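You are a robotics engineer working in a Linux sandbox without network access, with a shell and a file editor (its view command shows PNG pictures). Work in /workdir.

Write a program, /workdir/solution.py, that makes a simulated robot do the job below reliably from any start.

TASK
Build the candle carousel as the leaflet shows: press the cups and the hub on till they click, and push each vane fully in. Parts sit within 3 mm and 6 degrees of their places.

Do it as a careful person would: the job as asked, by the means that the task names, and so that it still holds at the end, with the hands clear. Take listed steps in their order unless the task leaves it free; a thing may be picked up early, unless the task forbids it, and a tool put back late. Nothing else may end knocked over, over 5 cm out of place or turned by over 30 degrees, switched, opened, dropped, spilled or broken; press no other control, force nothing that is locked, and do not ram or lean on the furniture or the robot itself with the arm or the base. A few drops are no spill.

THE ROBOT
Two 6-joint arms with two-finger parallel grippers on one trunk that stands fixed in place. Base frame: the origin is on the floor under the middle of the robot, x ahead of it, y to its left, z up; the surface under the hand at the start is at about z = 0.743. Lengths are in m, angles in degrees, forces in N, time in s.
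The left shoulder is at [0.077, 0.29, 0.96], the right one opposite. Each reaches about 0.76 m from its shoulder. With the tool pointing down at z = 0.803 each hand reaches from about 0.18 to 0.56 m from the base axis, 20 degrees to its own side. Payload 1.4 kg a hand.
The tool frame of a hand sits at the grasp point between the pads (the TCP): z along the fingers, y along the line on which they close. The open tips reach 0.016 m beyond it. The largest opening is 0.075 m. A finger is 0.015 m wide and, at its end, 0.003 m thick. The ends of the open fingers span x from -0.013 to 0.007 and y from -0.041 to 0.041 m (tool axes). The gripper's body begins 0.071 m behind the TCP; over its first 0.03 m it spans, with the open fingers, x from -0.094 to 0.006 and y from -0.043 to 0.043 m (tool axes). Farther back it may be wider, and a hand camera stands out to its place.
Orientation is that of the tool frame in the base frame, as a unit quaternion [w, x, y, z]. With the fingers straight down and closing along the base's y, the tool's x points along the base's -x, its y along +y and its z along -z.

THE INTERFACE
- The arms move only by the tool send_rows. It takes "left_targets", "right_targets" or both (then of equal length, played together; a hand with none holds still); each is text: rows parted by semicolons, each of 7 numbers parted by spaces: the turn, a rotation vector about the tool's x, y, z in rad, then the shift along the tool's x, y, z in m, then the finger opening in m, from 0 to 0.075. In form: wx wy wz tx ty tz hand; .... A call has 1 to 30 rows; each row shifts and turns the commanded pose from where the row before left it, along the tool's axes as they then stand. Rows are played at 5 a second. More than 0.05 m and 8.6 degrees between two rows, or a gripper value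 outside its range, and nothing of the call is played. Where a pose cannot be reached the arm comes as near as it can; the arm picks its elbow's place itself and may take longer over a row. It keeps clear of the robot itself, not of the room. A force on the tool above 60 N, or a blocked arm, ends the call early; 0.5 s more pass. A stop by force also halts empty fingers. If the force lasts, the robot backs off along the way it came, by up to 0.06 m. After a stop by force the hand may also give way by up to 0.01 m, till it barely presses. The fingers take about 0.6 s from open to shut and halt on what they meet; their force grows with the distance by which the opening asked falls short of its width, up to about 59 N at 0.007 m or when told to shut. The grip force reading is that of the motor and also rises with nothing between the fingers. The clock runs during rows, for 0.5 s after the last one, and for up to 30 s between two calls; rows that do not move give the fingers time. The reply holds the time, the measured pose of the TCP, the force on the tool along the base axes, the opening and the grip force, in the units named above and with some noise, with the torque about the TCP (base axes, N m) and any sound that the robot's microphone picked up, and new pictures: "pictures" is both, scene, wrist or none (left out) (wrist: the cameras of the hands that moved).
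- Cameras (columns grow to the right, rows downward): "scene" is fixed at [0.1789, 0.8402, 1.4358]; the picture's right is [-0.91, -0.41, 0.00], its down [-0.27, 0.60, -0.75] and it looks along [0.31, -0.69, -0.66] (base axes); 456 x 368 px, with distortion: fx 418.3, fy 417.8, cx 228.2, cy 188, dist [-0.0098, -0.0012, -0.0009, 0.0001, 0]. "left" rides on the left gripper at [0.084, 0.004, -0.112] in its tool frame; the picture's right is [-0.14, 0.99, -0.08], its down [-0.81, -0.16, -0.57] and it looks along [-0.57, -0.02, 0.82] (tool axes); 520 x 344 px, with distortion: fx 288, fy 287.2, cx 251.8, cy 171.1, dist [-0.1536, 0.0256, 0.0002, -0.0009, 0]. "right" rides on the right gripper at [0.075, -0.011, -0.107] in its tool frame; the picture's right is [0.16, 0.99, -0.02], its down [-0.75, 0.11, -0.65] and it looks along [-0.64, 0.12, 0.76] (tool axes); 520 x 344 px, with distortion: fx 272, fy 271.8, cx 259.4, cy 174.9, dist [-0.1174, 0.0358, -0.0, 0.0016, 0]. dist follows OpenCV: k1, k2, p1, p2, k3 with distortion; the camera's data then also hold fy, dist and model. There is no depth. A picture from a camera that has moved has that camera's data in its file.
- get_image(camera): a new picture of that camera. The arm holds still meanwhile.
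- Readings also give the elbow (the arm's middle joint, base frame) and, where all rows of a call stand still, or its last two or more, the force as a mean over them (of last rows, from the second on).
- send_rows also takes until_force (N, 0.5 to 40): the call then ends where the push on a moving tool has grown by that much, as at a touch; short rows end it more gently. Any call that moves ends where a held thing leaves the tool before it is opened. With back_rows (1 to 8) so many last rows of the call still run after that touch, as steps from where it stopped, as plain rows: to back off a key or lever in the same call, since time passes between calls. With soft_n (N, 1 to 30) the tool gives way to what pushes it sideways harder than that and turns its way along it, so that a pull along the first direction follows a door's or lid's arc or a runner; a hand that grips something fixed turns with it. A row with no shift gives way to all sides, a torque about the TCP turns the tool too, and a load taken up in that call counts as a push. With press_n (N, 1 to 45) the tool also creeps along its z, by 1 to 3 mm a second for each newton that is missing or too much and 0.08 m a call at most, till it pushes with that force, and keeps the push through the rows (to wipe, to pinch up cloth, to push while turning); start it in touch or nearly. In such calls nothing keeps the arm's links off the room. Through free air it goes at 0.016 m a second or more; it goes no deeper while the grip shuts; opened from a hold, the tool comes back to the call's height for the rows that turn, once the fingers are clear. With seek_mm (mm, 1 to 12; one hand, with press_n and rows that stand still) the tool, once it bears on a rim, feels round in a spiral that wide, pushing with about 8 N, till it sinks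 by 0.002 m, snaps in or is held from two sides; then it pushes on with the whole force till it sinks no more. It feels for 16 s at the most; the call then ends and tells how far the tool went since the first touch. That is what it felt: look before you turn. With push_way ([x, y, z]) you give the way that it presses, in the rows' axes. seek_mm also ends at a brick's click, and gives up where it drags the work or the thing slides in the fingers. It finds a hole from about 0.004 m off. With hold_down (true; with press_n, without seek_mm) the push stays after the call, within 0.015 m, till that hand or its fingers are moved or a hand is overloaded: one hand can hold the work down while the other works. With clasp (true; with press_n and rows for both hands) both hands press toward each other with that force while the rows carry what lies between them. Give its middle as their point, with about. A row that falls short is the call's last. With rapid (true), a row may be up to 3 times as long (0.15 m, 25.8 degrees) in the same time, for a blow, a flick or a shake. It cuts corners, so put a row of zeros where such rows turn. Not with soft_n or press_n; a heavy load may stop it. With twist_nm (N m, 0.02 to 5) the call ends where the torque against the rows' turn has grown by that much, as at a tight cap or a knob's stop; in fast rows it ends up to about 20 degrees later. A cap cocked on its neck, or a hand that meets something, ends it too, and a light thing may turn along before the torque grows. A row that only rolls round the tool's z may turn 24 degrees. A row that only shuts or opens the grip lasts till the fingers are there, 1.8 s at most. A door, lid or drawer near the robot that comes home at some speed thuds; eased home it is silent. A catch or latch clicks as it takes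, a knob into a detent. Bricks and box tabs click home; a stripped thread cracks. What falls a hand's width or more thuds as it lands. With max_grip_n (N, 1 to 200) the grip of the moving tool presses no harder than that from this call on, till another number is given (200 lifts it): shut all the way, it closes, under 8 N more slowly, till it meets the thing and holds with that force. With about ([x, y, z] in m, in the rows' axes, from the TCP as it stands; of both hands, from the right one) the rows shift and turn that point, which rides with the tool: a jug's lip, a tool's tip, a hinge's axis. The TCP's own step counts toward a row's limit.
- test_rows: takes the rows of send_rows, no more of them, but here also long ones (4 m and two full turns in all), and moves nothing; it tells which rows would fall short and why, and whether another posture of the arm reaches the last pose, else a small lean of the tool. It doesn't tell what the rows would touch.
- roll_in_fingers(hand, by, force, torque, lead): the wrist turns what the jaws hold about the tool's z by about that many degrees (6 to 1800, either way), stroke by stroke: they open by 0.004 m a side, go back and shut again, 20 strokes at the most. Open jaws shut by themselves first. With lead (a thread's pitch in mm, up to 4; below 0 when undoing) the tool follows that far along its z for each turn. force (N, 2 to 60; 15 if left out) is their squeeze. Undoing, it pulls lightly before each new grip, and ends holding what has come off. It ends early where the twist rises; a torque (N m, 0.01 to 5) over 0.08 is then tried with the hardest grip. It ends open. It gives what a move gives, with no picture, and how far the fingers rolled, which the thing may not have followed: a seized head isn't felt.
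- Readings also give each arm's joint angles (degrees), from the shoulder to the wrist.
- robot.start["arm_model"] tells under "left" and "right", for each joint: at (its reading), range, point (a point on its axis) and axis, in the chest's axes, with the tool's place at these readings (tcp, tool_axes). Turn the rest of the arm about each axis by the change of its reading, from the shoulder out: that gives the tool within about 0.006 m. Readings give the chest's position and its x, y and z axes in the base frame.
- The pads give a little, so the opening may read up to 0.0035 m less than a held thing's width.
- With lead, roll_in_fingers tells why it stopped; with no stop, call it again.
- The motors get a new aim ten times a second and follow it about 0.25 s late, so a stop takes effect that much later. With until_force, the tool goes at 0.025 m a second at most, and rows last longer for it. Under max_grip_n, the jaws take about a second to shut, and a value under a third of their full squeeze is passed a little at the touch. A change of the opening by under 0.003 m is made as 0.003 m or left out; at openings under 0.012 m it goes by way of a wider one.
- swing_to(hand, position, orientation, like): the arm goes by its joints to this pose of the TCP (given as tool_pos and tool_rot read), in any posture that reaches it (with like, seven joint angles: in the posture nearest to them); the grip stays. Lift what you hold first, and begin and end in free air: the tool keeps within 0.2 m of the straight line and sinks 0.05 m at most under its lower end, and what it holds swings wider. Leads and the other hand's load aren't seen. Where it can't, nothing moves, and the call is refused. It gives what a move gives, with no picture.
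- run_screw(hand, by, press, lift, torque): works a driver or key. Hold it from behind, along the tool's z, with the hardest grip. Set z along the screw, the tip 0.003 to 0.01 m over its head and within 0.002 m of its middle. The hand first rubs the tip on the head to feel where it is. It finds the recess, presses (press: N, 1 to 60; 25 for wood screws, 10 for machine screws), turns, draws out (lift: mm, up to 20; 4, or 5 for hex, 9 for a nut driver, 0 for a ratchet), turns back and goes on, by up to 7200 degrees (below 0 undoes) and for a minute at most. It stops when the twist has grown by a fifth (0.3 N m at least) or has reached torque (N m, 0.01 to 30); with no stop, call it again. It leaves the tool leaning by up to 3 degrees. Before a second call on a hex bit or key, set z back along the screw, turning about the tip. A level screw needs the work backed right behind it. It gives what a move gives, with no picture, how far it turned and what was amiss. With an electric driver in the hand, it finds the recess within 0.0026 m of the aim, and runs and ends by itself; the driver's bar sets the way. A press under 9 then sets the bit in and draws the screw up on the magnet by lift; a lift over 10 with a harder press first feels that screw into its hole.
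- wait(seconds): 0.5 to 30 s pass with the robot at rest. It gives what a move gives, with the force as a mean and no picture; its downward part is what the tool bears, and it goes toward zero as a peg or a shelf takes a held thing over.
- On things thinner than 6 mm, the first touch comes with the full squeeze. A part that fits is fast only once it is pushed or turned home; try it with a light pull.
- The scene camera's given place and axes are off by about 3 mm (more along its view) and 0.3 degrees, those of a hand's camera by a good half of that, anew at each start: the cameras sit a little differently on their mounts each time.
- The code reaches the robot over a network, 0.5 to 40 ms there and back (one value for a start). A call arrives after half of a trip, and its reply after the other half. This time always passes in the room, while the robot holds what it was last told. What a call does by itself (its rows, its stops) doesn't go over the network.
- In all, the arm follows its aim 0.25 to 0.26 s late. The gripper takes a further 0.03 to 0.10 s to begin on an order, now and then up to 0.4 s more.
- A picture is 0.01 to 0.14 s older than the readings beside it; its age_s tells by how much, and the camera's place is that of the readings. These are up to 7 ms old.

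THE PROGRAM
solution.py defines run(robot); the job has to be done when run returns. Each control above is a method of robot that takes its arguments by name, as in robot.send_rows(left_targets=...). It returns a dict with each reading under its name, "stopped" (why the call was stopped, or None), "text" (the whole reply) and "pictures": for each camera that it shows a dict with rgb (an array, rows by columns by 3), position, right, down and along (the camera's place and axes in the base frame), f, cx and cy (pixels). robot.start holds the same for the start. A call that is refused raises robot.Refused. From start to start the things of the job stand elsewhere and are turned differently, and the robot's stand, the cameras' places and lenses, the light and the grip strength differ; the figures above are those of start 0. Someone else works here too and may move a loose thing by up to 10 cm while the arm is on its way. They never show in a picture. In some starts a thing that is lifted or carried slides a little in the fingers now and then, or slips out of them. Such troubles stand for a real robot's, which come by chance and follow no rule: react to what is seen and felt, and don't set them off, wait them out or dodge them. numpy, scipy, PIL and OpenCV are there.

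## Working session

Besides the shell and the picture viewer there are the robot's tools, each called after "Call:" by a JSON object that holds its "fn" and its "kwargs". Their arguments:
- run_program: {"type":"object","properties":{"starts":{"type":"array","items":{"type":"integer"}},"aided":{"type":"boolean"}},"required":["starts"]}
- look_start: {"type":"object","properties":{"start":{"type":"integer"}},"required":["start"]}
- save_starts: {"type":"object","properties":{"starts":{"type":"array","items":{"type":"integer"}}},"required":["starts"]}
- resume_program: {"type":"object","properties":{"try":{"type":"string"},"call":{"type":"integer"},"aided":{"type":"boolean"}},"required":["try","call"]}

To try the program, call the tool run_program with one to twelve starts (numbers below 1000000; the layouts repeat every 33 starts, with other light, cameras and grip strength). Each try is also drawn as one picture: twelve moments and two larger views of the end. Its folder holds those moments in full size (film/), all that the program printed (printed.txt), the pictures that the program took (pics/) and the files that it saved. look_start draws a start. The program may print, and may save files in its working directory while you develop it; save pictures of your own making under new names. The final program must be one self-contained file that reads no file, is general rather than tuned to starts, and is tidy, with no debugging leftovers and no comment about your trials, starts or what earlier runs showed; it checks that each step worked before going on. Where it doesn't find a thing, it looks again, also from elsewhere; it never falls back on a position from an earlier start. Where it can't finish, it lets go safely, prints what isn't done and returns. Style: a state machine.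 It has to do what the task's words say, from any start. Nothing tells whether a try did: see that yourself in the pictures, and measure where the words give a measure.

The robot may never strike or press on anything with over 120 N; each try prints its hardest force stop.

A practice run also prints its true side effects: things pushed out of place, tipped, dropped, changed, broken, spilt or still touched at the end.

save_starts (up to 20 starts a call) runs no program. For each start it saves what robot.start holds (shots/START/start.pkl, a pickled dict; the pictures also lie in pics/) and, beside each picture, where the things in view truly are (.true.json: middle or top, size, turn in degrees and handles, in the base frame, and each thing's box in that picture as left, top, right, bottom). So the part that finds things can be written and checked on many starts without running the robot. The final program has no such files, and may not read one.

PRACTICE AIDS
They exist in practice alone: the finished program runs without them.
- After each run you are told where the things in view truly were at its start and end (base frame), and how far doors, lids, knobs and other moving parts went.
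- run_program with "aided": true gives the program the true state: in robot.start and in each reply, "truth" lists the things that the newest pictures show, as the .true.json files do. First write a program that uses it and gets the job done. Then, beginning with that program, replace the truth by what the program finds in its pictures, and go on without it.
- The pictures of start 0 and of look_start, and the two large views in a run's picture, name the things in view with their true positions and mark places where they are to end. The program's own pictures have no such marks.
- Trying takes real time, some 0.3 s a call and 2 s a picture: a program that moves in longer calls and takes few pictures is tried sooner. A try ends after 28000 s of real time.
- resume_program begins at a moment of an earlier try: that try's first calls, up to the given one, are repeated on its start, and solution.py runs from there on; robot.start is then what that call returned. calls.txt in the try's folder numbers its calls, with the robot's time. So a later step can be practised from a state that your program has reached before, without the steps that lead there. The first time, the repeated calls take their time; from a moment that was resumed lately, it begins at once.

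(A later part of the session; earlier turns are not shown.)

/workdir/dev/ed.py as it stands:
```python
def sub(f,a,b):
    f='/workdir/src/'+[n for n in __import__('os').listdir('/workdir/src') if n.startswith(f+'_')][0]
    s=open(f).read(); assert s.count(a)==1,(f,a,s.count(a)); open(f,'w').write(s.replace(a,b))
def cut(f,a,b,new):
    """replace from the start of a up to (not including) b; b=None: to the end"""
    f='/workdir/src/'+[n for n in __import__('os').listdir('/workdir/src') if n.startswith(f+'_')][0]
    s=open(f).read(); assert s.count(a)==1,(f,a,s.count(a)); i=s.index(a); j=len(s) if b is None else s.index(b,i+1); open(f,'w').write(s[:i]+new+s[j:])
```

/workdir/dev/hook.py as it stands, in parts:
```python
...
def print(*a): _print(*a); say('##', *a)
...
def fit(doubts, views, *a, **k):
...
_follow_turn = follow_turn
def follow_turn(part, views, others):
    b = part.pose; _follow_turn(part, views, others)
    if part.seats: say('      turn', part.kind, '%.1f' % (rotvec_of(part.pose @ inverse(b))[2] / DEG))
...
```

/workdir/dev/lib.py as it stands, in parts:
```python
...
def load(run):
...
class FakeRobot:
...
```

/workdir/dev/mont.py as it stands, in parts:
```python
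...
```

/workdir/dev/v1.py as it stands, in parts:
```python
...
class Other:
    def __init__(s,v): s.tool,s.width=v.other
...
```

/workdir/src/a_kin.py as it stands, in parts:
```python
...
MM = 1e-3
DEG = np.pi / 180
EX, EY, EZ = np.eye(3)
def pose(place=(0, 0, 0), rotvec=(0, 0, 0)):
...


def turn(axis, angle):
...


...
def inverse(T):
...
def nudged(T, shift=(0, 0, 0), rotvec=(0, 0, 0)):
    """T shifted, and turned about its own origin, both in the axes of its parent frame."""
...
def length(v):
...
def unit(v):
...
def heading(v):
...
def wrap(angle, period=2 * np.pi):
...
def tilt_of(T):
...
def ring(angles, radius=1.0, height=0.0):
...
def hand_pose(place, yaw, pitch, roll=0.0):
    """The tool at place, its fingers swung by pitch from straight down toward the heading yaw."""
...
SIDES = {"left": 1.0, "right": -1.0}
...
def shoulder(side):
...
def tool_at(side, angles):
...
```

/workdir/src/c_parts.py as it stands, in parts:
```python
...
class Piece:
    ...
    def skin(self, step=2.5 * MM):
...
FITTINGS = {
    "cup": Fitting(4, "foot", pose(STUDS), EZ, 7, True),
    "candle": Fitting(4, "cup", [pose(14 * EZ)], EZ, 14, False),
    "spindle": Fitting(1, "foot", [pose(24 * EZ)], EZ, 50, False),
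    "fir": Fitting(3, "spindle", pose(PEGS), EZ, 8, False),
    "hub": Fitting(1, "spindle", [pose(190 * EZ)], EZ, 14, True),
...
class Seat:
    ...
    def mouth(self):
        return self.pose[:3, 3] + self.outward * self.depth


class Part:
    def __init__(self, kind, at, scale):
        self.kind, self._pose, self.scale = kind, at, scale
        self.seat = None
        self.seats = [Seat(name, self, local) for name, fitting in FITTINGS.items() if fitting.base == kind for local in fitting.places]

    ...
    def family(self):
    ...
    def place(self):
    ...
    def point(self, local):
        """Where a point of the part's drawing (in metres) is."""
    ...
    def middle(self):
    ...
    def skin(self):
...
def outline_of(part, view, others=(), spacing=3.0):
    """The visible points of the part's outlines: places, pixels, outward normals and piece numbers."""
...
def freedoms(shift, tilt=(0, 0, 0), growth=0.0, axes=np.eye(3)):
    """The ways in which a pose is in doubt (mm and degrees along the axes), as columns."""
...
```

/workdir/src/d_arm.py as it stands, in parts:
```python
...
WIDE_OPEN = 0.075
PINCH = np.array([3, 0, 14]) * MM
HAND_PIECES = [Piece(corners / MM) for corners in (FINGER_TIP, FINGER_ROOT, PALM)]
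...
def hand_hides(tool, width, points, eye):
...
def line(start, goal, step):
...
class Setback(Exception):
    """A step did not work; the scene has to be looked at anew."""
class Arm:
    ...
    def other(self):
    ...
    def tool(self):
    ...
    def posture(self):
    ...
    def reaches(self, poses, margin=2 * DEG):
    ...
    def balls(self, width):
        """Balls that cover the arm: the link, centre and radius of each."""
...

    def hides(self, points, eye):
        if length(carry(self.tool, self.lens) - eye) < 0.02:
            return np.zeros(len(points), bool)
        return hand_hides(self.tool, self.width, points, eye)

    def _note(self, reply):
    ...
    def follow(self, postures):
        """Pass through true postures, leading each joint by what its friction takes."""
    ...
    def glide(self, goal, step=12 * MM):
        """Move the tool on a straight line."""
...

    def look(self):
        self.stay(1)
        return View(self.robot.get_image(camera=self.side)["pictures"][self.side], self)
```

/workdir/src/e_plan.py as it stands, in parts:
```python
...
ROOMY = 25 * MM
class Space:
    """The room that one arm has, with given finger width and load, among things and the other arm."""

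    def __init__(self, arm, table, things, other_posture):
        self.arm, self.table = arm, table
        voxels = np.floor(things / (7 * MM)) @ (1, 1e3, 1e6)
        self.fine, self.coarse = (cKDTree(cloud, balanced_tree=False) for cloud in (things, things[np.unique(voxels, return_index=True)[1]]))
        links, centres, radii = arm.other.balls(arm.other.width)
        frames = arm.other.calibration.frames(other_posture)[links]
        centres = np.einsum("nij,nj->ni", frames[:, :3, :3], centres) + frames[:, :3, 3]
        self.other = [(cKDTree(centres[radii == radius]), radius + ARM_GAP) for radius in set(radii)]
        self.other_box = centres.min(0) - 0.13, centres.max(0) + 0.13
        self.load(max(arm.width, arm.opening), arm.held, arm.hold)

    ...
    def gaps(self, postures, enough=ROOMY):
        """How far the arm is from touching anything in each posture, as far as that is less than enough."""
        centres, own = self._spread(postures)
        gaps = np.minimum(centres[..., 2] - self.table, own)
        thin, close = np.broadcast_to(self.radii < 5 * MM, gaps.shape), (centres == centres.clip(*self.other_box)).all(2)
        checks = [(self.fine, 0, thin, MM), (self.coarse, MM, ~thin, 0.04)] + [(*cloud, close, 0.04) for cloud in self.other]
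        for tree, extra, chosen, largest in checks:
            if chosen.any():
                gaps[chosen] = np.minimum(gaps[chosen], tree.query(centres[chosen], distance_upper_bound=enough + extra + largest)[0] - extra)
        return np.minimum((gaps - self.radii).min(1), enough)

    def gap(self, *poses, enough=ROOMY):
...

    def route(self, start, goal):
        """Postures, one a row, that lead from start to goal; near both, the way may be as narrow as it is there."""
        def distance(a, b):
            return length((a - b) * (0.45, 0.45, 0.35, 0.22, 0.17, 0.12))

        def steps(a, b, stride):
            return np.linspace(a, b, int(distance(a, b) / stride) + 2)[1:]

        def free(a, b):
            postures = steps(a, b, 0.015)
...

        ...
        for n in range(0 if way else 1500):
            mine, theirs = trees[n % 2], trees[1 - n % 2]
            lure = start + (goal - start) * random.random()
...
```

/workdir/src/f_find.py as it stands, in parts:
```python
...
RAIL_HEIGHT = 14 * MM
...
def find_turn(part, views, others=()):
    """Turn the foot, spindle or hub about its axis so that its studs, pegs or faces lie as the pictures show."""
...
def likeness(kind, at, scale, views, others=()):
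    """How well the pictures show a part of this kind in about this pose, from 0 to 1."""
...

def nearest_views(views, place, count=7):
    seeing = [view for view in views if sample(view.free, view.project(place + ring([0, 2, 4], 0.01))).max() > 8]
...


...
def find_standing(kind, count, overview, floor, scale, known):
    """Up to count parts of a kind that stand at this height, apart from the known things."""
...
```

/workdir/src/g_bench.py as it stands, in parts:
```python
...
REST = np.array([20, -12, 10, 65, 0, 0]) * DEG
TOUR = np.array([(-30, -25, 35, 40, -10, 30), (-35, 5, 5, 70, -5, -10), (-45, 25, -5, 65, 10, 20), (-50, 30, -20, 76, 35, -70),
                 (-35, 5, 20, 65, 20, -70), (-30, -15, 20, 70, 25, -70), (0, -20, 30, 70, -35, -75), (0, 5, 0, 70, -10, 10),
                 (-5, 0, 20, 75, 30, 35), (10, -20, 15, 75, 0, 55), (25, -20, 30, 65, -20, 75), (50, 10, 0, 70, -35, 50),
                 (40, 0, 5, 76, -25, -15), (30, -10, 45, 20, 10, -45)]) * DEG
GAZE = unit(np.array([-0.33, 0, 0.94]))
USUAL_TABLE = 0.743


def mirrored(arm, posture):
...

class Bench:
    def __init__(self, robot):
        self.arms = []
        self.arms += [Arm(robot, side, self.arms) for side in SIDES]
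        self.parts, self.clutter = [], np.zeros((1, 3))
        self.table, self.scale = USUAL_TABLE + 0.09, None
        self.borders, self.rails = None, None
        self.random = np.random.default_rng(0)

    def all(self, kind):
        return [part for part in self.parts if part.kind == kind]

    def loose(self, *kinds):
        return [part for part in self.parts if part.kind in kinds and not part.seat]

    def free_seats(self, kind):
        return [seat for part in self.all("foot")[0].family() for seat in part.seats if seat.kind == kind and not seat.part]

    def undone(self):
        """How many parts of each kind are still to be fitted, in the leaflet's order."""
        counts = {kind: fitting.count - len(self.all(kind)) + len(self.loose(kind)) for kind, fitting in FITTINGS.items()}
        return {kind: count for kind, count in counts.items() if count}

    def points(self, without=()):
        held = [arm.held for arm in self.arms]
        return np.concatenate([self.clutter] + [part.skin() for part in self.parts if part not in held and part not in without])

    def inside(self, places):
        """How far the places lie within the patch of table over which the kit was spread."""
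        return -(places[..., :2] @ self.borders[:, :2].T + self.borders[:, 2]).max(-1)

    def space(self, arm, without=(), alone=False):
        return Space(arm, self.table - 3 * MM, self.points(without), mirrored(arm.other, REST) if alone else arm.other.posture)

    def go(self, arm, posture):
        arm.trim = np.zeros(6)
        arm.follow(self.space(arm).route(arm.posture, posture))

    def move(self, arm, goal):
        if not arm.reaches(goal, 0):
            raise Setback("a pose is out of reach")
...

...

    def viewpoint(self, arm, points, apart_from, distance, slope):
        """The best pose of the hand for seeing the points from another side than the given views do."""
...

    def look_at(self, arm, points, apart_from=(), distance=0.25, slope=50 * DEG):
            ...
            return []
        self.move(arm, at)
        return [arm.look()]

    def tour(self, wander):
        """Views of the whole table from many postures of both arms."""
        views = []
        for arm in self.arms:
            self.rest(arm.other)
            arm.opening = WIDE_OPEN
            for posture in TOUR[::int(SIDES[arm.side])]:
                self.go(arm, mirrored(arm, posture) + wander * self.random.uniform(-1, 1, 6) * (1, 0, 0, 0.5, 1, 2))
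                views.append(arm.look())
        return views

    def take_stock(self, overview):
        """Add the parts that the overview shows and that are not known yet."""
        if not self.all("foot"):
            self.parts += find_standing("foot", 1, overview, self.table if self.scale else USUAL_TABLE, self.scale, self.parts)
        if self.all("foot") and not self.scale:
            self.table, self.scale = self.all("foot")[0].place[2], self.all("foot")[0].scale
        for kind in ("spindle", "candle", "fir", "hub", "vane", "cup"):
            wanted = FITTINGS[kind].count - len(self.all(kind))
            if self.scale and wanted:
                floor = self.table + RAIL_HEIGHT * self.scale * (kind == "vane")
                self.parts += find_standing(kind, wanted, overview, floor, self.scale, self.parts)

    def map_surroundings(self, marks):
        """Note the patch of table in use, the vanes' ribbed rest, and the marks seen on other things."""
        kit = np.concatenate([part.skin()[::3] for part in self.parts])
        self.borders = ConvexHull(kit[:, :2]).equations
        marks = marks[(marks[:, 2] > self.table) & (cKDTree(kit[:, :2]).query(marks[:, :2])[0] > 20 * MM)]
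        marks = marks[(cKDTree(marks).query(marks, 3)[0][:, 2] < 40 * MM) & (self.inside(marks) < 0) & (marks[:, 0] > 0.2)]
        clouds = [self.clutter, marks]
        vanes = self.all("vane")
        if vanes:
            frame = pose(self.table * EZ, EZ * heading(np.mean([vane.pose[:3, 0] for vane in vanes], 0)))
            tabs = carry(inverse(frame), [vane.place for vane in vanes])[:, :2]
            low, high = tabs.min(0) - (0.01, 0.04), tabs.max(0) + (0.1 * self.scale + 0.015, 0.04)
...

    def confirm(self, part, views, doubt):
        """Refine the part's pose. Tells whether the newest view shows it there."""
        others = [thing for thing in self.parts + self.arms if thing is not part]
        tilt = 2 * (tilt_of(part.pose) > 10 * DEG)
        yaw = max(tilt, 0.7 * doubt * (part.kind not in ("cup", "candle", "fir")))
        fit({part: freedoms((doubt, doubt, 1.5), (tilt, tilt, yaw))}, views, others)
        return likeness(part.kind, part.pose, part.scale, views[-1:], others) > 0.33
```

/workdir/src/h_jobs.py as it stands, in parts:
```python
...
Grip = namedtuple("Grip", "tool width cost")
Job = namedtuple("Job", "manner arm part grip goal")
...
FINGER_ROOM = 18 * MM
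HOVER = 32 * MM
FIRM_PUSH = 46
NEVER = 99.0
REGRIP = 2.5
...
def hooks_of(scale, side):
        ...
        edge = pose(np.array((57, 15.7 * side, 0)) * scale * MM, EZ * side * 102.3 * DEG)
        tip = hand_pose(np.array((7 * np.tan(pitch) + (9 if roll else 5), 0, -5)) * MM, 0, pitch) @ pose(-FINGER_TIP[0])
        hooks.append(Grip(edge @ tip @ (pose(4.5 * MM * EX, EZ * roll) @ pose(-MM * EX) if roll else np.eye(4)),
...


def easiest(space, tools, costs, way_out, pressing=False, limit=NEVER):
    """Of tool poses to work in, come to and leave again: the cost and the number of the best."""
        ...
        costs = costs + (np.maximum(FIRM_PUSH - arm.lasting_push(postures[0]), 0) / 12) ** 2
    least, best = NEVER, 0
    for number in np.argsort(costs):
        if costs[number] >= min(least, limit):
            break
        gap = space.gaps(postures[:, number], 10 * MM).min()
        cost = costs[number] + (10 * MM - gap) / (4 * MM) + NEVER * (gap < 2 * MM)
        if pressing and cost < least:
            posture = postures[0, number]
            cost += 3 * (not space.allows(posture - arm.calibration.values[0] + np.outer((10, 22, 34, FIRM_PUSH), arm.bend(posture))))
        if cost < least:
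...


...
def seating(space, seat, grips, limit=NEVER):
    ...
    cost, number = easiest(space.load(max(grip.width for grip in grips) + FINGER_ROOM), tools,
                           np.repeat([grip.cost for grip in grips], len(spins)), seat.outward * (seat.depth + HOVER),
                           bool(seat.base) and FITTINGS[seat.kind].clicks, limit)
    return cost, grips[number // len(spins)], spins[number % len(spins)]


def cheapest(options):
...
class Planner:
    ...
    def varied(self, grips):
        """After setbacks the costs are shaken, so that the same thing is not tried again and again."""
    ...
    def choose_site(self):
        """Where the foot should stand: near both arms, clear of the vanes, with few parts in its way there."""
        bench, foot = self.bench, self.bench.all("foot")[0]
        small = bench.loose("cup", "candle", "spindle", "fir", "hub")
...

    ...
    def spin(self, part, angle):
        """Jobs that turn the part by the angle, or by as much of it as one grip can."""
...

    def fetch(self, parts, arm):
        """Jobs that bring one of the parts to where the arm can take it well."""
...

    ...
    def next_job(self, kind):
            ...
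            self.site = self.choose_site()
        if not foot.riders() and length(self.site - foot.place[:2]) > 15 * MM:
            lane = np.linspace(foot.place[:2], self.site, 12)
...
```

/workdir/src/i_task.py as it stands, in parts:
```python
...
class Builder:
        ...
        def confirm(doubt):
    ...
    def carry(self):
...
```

```bash
cd /workdir/dev; cat > /tmp/e.py <<'EOF'
from ed import *
sub('c','''        self.seat = None
        self.seats =''','''        self.seat, self.missed = None, 0
        self.seats =''')
sub('d','''    def hides(self, points, eye):
        if length(carry(self.tool, self.lens) - eye) < 0.02:
            return np.zeros(len(points), bool)
        return hand_hides(self.tool, self.width, points, eye)
''','''    def balls_at(self, posture):
        links, centres, radii = self.balls(self.width)
        frames = self.calibration.frames(posture)[links]
        return np.einsum("nij,nj->ni", frames[:, :3, :3], centres) + frames[:, :3, 3], radii

    def hides(self, points, eye):
        if length(carry(self.tool, self.lens) - eye) < 0.02:
            return np.zeros(len(points), bool)
        return hand_hides(self.tool, self.width, points, eye)
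''')
sub('e','''    def __init__(self, arm, table, things, other_posture):
        self.arm, self.table = arm, table
''','''    def __init__(self, arm, floor, cruise, parts, clutter, other_posture):
        self.arm, self.floor, self.cruise, self.parts = arm, floor, cruise, parts
        things = np.concatenate([clutter] + [part.skin() for part in parts])
''')
sub('e','''        links, centres, radii = arm.other.balls(arm.other.width)
        frames = arm.other.calibration.frames(other_posture)[links]
        centres = np.einsum("nij,nj->ni", frames[:, :3, :3], centres) + frames[:, :3, 3]
''','''        centres, radii = arm.other.balls_at(other_posture)
''')
sub('e','centres[..., 2] - self.table','centres[..., 2] - self.floor')
cut('e','    def route(self',"            mine, theirs = trees[n % 2]",'''    def hidden(self, points, tool):
        """The share of the points that parts hide from the hand's camera."""
        return np.any([part.hides(points, carry(tool, self.arm.lens)) for part in self.parts], 0).mean()

    def lowness(self, postures):
        """How far the hand or its load is below the height at which it should travel."""
        tools, mine = self.arm.calibration.frames(postures)[:, 6, 2], self.links == 6
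        return np.maximum(self.cruise - tools[:, 3] - (tools[:, :3] @ self.centres[mine].T - self.radii[mine]).min(1), 0)

    def above(self, tool, height):
        """A pose of the tool that is up to this much higher, with a free straight way to it."""
        inward, need = unit((shoulder(self.arm.side) - tool[:3, 3]) * (1, 1, 0)), min(self.gap(tool) - MM, 5 * MM)
        for share, back in itertools.product((1, 0.6, 0.3), (0, 0.4, 0.8)):
            higher = nudged(tool, share * height * (EZ + back * inward))
            if self.arm.reaches(higher) and self.gap(*line(tool, higher, 0.012)[1:]) > need:
                return higher
        return tool

    def route(self, start, goal):
        """Postures, one a row, that lead from start to goal; near both, the way may be as narrow and low as it is there."""
        def distance(a, b):
            return length((a - b) * (0.45, 0.45, 0.35, 0.22, 0.17, 0.12))

        def steps(a, b, stride):
            return np.linspace(a, b, int(distance(a, b) / stride) + 2)[1:]

        def free(a, b):
            postures = steps(a, b, 0.015)
            away = np.c_[distance(postures, start), distance(postures, goal)]
            need = np.minimum((end_gaps + 0.12 * away).min(1), ROOMY) - 2 * MM
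            batches = np.array_split(random.permutation(len(postures)), len(postures) // 8 + 1)
            return ((self.lowness(postures) < np.maximum(end_lows - climb * away, 0).max(1) + 0.02).all()
                    and all((self.gaps(postures[batch]) > need[batch]).all() for batch in batches))

        end_gaps, end_lows, climb = self.gaps([start, goal]), self.lowness([start, goal]), 0.4
        random = np.random.default_rng(0)
        trees, way = [[[start]], [[goal]]], [start, goal] if free(start, goal) else None
        for n in range(0 if way else 1500):
            climb -= 0.001
''')
cut('f','def follow_turn','def nearest_views','''def turn_by_rider(part, seat, views, others):
    """Turn the part so that the seat comes under the rider that shows best on its circle. Tells whether one showed."""
    radius = length((seat.pose[:3, 3] - part.place)[:2])
    circle = part.pose @ turn(EZ, np.arange(0, 2 * np.pi, 12 * MM / radius)) @ inverse(part.pose) @ seat.pose
    riders = [Part(seat.kind, at, part.scale) for at in circle]
    scores = [fit({rider: freedoms((1, 4, 1), axes=rider.pose[:3, :3] @ turn(EZ, heading(seat.local[:3, 3]))[:3, :3])}, views, others)[0]
              for rider in riders]
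    if max(scores) > 0.42:
        angle = heading(riders[np.argmax(scores)].place - part.place) - heading(seat.pose[:3, 3] - part.place)
        part.pose = part.pose @ turn(EZ, wrap(angle, 2 * np.pi / FITTINGS[seat.kind].count))
    return max(scores) > 0.42


def follow_turn(part, views, others):
    """Find the turn of a part that carries others; their places tell its like sides apart."""
    others = [other for other in others if other not in part.family()]
    seats = [seat for seat in part.seats if len(FITTINGS[seat.kind].places) > 1]
    taken = np.array([seat.part is not None for seat in seats])
    if part.kind == "hub" or not taken.any() or not turn_by_rider(part, seats[0], views, [part, *others]):
        find_turn(part, views, others)
    if 0 < taken.sum() < len(seats):
        shown = np.array([likeness(seat.kind, seat.pose, part.scale, views, [part, *others]) for seat in seats])
        merits = [np.roll(taken, k) @ np.maximum(shown, 0.3) + 0.15 * (k == 0) for k in range(len(seats))]
        part.pose = part.pose @ turn(EZ, np.argmax(merits) * 2 * np.pi / len(seats))


''')
EOF
python /tmp/e.py
```

```text
Traceback (most recent call last):
  File "/tmp/e.py", line 1, in <module>
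    from ed import *
ModuleNotFoundError: No module named 'ed'
```

```bash
cd /workdir/dev; export PYTHONPATH=/workdir/dev; python /tmp/e.py; cat > /tmp/e.py <<'EOF'
from ed import *
sub('f','''    scores = [fit({rider: freedoms((1, 4, 1), axes=rider.pose[:3, :3] @ turn(EZ, heading(seat.local[:3, 3]))[:3, :3])}, views, others)[0]
              for rider in riders]
''','''    scores = [fit({rider: freedoms((1, 4, 1), axes=rider.pose[:3, :3])}, views, others)[0] for rider in riders]
''')
sub('g','''USUAL_TABLE = 0.743
''','''USUAL_TABLE = 0.743
TRAVEL_HEIGHT = 0.11
''')
cut('g','class Bench:','    def viewpoint','''class Bench:
    def __init__(self, robot):
        self.arms = []
        self.arms += [Arm(robot, side, self.arms) for side in SIDES]
        self.foot, self.parts, self.clutter = None, [], np.zeros((1, 3))
        self.table, self.scale = USUAL_TABLE, None
        self.unseen_height = 0.09
        self.borders, self.rails = None, None
        self.random = np.random.default_rng(0)

    def all(self, kind):
        return [part for part in self.parts if part.kind == kind]

    def loose(self, *kinds):
        return [part for part in self.parts if part.kind in kinds and not part.seat]

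    def astray(self):
        return [part for part in self.parts if part.missed > 1]

    def besides(self, part):
        return [thing for thing in self.parts + self.arms if thing is not part]

    def free_seats(self, kind):
        return [seat for part in self.foot.family() for seat in part.seats if seat.kind == kind and not seat.part]

    def undone(self):
        """How many parts of each kind are still to be fitted, in the leaflet's order."""
        counts = {kind: fitting.count - len(self.all(kind)) + len(self.loose(kind)) for kind, fitting in FITTINGS.items()}
        return {kind: count for kind, count in counts.items() if count}

    def resting(self, without=()):
        return [part for part in self.parts if part not in without and all(part is not arm.held for arm in self.arms)]

    def points(self, without=()):
        return np.concatenate([self.clutter] + [part.skin() for part in self.resting(without)])

    def inside(self, places):
        """How far the places lie within the patch of table over which the kit was spread."""
        return -(places[..., :2] @ self.borders[:, :2].T + self.borders[:, 2]).max(-1)

    def space(self, arm, without=(), alone=False):
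        return Space(arm, self.table + self.unseen_height - 3 * MM, self.table + TRAVEL_HEIGHT, self.resting(without),
                     self.clutter, mirrored(arm.other, REST) if alone else arm.other.posture)

    def go(self, arm, posture):
        arm.trim = np.zeros(6)
        arm.follow(self.space(arm).route(arm.posture, posture))

    def move(self, arm, goal):
        if not arm.reaches(goal, 0):
            raise Setback("a pose is out of reach")
        self.go(arm, arm.calibration.posture(goal)[0])

    def rise(self, arm, height):
        arm.glide(self.space(arm).above(arm.tool, height))

    def rest(self, arm):
        if abs(arm.posture - mirrored(arm, REST)).max() > 3 * DEG:
            self.go(arm, mirrored(arm, REST))

    def look(self, arm):
        """A view from where the arm is. Counts for each loose part how many views in a row have failed to show it."""
        view = arm.look()
        for part in self.resting():
            others = self.besides(part)
            if not part.seat and length(part.middle() - view.eye) < 0.6 and len(outline_of(part, view, others)[0]) >= 25:
                part.missed = part.missed + 1 if likeness(part.kind, part.pose, part.scale, [view], others) < 0.25 else 0
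        return view

''')
EOF
python /tmp/e.py; OMP_NUM_THREADS=1 python -c "
from lib import *
B=Bench(FakeRobot(0))
for A in B.arms:
  for q in [REST,*TOUR][:15 if A.side=='left' else 1]:
    c,r=A.balls_at(mirrored(A,q)); k=(c[:,2]-r).argmin(); print(A.side,c[k],r[k])
for q in [(20,-30,10,65,0,0),(20,-25,5,80,0,0),(30,-30,15,70,0,0),(30,-20,0,80,0,0)]:
    A=B.arms[0]; q=np.array(q)*DEG; c,r=A.balls_at(q); k=(c[:,2]-r).argmin(); print(q/DEG,c[k],r[k],tool_at('left',q)[:3,3],B.space(A).gaps([q],0.1))
"
```

```text
Traceback (most recent call last):
  File "<string>", line 2, in <module>
    from lib import *
  File "/workdir/dev/lib.py", line 2, in <module>
    for f in sorted(glob.glob('/workdir/src/*.py')): exec(compile(open(f).read(), f, 'exec'))
                                                     ~~~~^^^^^^^^^^^^^^^^^^^^^^^^^^^^^^^^^^^^
  File "/workdir/src/a_kin.py", line 6, in <module>
    import cv2
ModuleNotFoundError: No module named 'cv2'
```

```bash
cd /workdir/dev; echo $PYTHONPATH; OMP_NUM_THREADS=1 python -c "
from lib import *
B=Bench(FakeRobot(0))
for A in B.arms:
  for q in [REST,*TOUR][:15 if A.side=='left' else 1]:
    c,r=A.balls_at(mirrored(A,q)); k=(c[:,2]-r).argmin(); print(A.side,c[k]*1000,r[k])
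for q in [(20,-30,10,65,0,0),(20,-25,5,80,0,0),(30,-30,15,70,0,0),(30,-20,0,80,0,0)]:
    A=B.arms[0]; q=np.array(q)*DEG; c,r=A.balls_at(q); k=(c[:,2]-r).argmin(); print(q/DEG,c[k],r[k],tool_at('left',q)[:3,3],B.space(A).gaps([q],0.1))
"
```

```text
left [ 309.17  432.89 1039.52] 0.0005
left [277.97 128.36 985.26] 0.0005
left [302.36 149.39 979.42] 0.0005
left [314.44  65.59 914.81] 0.0005
left [387.94  -3.65 954.34] 0.0005
left [320.24 125.57 911.94] 0.0005
left [269.57 233.07 997.66] 0.0005
left [ 229.85  171.01 1015.86] 0.0005
left [ 379.86  315.81 1002.87] 0.0005
left [262.05 366.26 969.64] 0.0005
left [ 252.71  352.95 1030.37] 0.0005
left [252.92 360.45 964.61] 0.0005
left [333.2  543.13 984.38] 0.0005
left [ 287.31  419.   1010.09] 0.0005
left [314.02 472.14 887.29] 0.0005
right [ 309.17 -432.89 1039.52] 0.0005
[ 20. -30.  10.  65.   0.   0.] [0.27 0.42 1.12] 0.0005 [0.28 0.38 1.13] [0.08]
[ 20. -25.   5.  80.   0.   0.] [0.24 0.41 1.09] 0.0005 [0.25 0.37 1.11] [0.05]
[ 30. -30.  15.  70.   0.   0.] [0.23 0.44 1.07] 0.0005 [0.24 0.41 1.09] [0.05]
[ 30. -20.   0.  80.   0.   0.] [0.23 0.45 1.1 ] 0.0005 [0.25 0.41 1.12] [0.06]
```

```bash
cd /workdir/dev; cat > _e.py <<'EOF'
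from ed import *
sub('g','''        self.move(arm, at)
        return [arm.look()]
''','''        self.move(arm, at)
        return [self.look(arm)]
''')
cut('g','    def tour(self','    def map_surroundings','''    def tour(self, wander):
        """Views of the whole table from many postures of both arms."""
        views = []
        for arm in self.arms:
            self.rest(arm.other)
            arm.spread()
            for posture in TOUR[::int(SIDES[arm.side])]:
                posture = mirrored(arm, posture) + wander * self.random.uniform(-1, 1, 6) * (1, 0, 0, 0.5, 1, 2)
                if not self.parts or self.space(arm).gaps([posture])[0] > 20 * MM:
                    self.go(arm, posture)
                    views.append(arm.look())
        return views

    def find_foot(self, overview):
        """Find the foot, which tells the table's height and the kit's size; or find it again with all that it carries."""
        if not self.foot:
            for self.foot in find_standing("foot", 1, overview, self.table, None, []):
                self.parts, self.table, self.scale = [self.foot], self.foot.place[2], self.foot.scale
        elif self.foot in self.astray():
            for found in find_standing("foot", 1, overview, self.table, self.scale, self.resting(self.foot.family())):
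                self.foot.pose, self.foot.missed = nudged(self.foot.pose, found.place - self.foot.place), 0
                for part in self.foot.family():
                    follow_turn(part, nearest_views(overview.views, part.place, 4), self.parts)

    def take_stock(self, overview):
        """Add the parts that the overview shows and that are not known yet."""
        self.find_foot(overview)
        for kind in ("spindle", "candle", "fir", "hub", "vane", "cup"):
            wanted = FITTINGS[kind].count - len(self.all(kind))
            if wanted and self.foot and self.foot not in self.astray():
                floor = self.table + RAIL_HEIGHT * self.scale * (kind == "vane")
                self.parts += find_standing(kind, wanted, overview, floor, self.scale, self.resting())

''')
cut('g','    def confirm(self',None,'''    def confirm(self, part, views, doubt):
        """Refine the part's pose, and make sure that the newest view shows it there."""
        tilt = 2 * (tilt_of(part.pose) > 10 * DEG)
        yaw = max(tilt, 0.7 * doubt * (part.kind not in ("cup", "candle", "fir")))
        fit({part: freedoms((doubt, doubt, 1.5), (tilt, tilt, yaw))}, views, self.besides(part))
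        if likeness(part.kind, part.pose, part.scale, views[-1:], self.besides(part)) < 0.33:
            self.miss(part)
        self.check()

    def miss(self, part):
        (self.foot if part.seat else part).missed = 2

    def check(self):
        for part in self.astray():
            raise Setback(f"a {part.kind} is not where it was")
''')
sub('d','''    def look(self):''','''    def spread(self):
        """Empty fingers open wide with the next move, out of the camera's way."""
        self.opening = self.opening if self.held else WIDE_OPEN

    def look(self):''')

# jobs
sub('h','''    least, best = NEVER, 0
    for number in np.argsort(costs):
        if costs[number] >= min(least, limit):
            break
        gap = space.gaps(postures[:, number], 10 * MM).min()
        cost = costs[number] + (10 * MM - gap) / (4 * MM) + NEVER * (gap < 2 * MM)
''','''    least, best = NEVER, 0
    for number in np.argsort(costs):
        if costs[number] >= min(least, limit):
            break
        gap = space.gaps(postures[:, number], 10 * MM).min()
        cost = costs[number] + (10 * MM - gap) / (4 * MM) + NEVER * (gap < 2 * MM)
        if cost < least and to_see is not None:
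            cost += space.hidden(to_see, tools[number])
''')
sub('h','''def easiest(space, tools, costs, way_out, pressing=False, limit=NEVER):''','''def easiest(space, tools, costs, way_out, to_see=None, pressing=False, limit=NEVER):''')
sub('h','''seat.outward * (seat.depth + HOVER),
                           bool(seat.base) and''','''seat.outward * (seat.depth + HOVER),
                           seat.entrance, bool(seat.base) and''')
sub('c','''        return self.pose[:3, 3] + self.outward * self.depth
''','''        return self.pose[:3, 3] + self.outward * self.depth

    @property
    def entrance(self):
        """Points that have to be seen to bring a part in."""
        across = np.cross(self.outward, EX + EZ / 3)
        return self.mouth + ring(range(6), 7 * MM, 4 * MM) @ [unit(across), unit(np.cross(self.outward, across)), self.outward]
''')
sub('h','7 * np.tan(pitch) + (9 if roll else 5), 0, -5))','7 * np.tan(pitch) + (9 if roll else 5), 0, -6))')
sub('h','''def easiest(''','''def prods_of(vane):
    """The ways to set the shut fingers against the outer end of a fitted vane."""
    skin = np.concatenate([HAND_PIECES[0].skin(MM) * (1, way, 1) for way in (1, -1)])
    end, outward, prods = vane.point(0.1 * EX), vane.pose[:3, 0], []
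    for yaw, pitch in itertools.product(np.arange(0, 360, 30) * DEG, np.arange(0, 61, 15) * DEG):
        at = hand_pose(end - 8 * MM * EZ, heading(outward) + yaw, pitch) @ pose(-PINCH)
        tool = inverse(vane.pose) @ at
        points = carry(tool, skin)
        touch = points[(abs(points[:, 1]) < 12 * MM) & (abs(points[:, 2]) < 2 * MM), 0].min()
        prods.append(Grip(nudged(tool, (0.1 * vane.scale - touch + RUN_UP) * EX), -FINGER_ROOM,
                          max(at[:3, 2] @ outward, 0) + 0.5 * abs(np.sin(2 * yaw)) + pitch * (0.2 + abs(np.sin(yaw)))))
    return prods


def easiest(''')
sub('h','''HOVER = 32 * MM
''','''HOVER = 32 * MM
RUN_UP = 11 * MM
''')
sub('h','''    def fetch(self''','''    def prod(self, vanes):
        """The job that pushes one of these vanes back in, or else one that turns them into reach."""
        options = []
        for vane, arm in itertools.product(vanes, self.bench.arms):
            prods, space = self.varied(prods_of(vane)), self.bench.space(arm, [vane], True).load(0)
            cost, number = easiest(space, vane.pose @ [prod.tool for prod in prods], [prod.cost for prod in prods], 0 * EZ)
            options.append((cost + 5 * (arm.side == "right") * (cost < 1) + 10 * (cost >= 1), Job("prod", arm, vane, prods[number], None)))
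        return cheapest(options) or cheapest(self.spin(vanes[0].seat.base, 90 * DEG))

    def fetch(self''')
import re
f='/workdir/src/h_jobs.py'; s=open(f).read(); s=s.replace('self.bench.all("foot")[0]','self.bench.foot').replace('bench.all("foot")[0]','bench.foot'); open(f,'w').write(s)
sub('h','if not foot.riders() and length','if bench.loose("spindle") and length')
EOF
python _e.py
```

```text
(no output)
```

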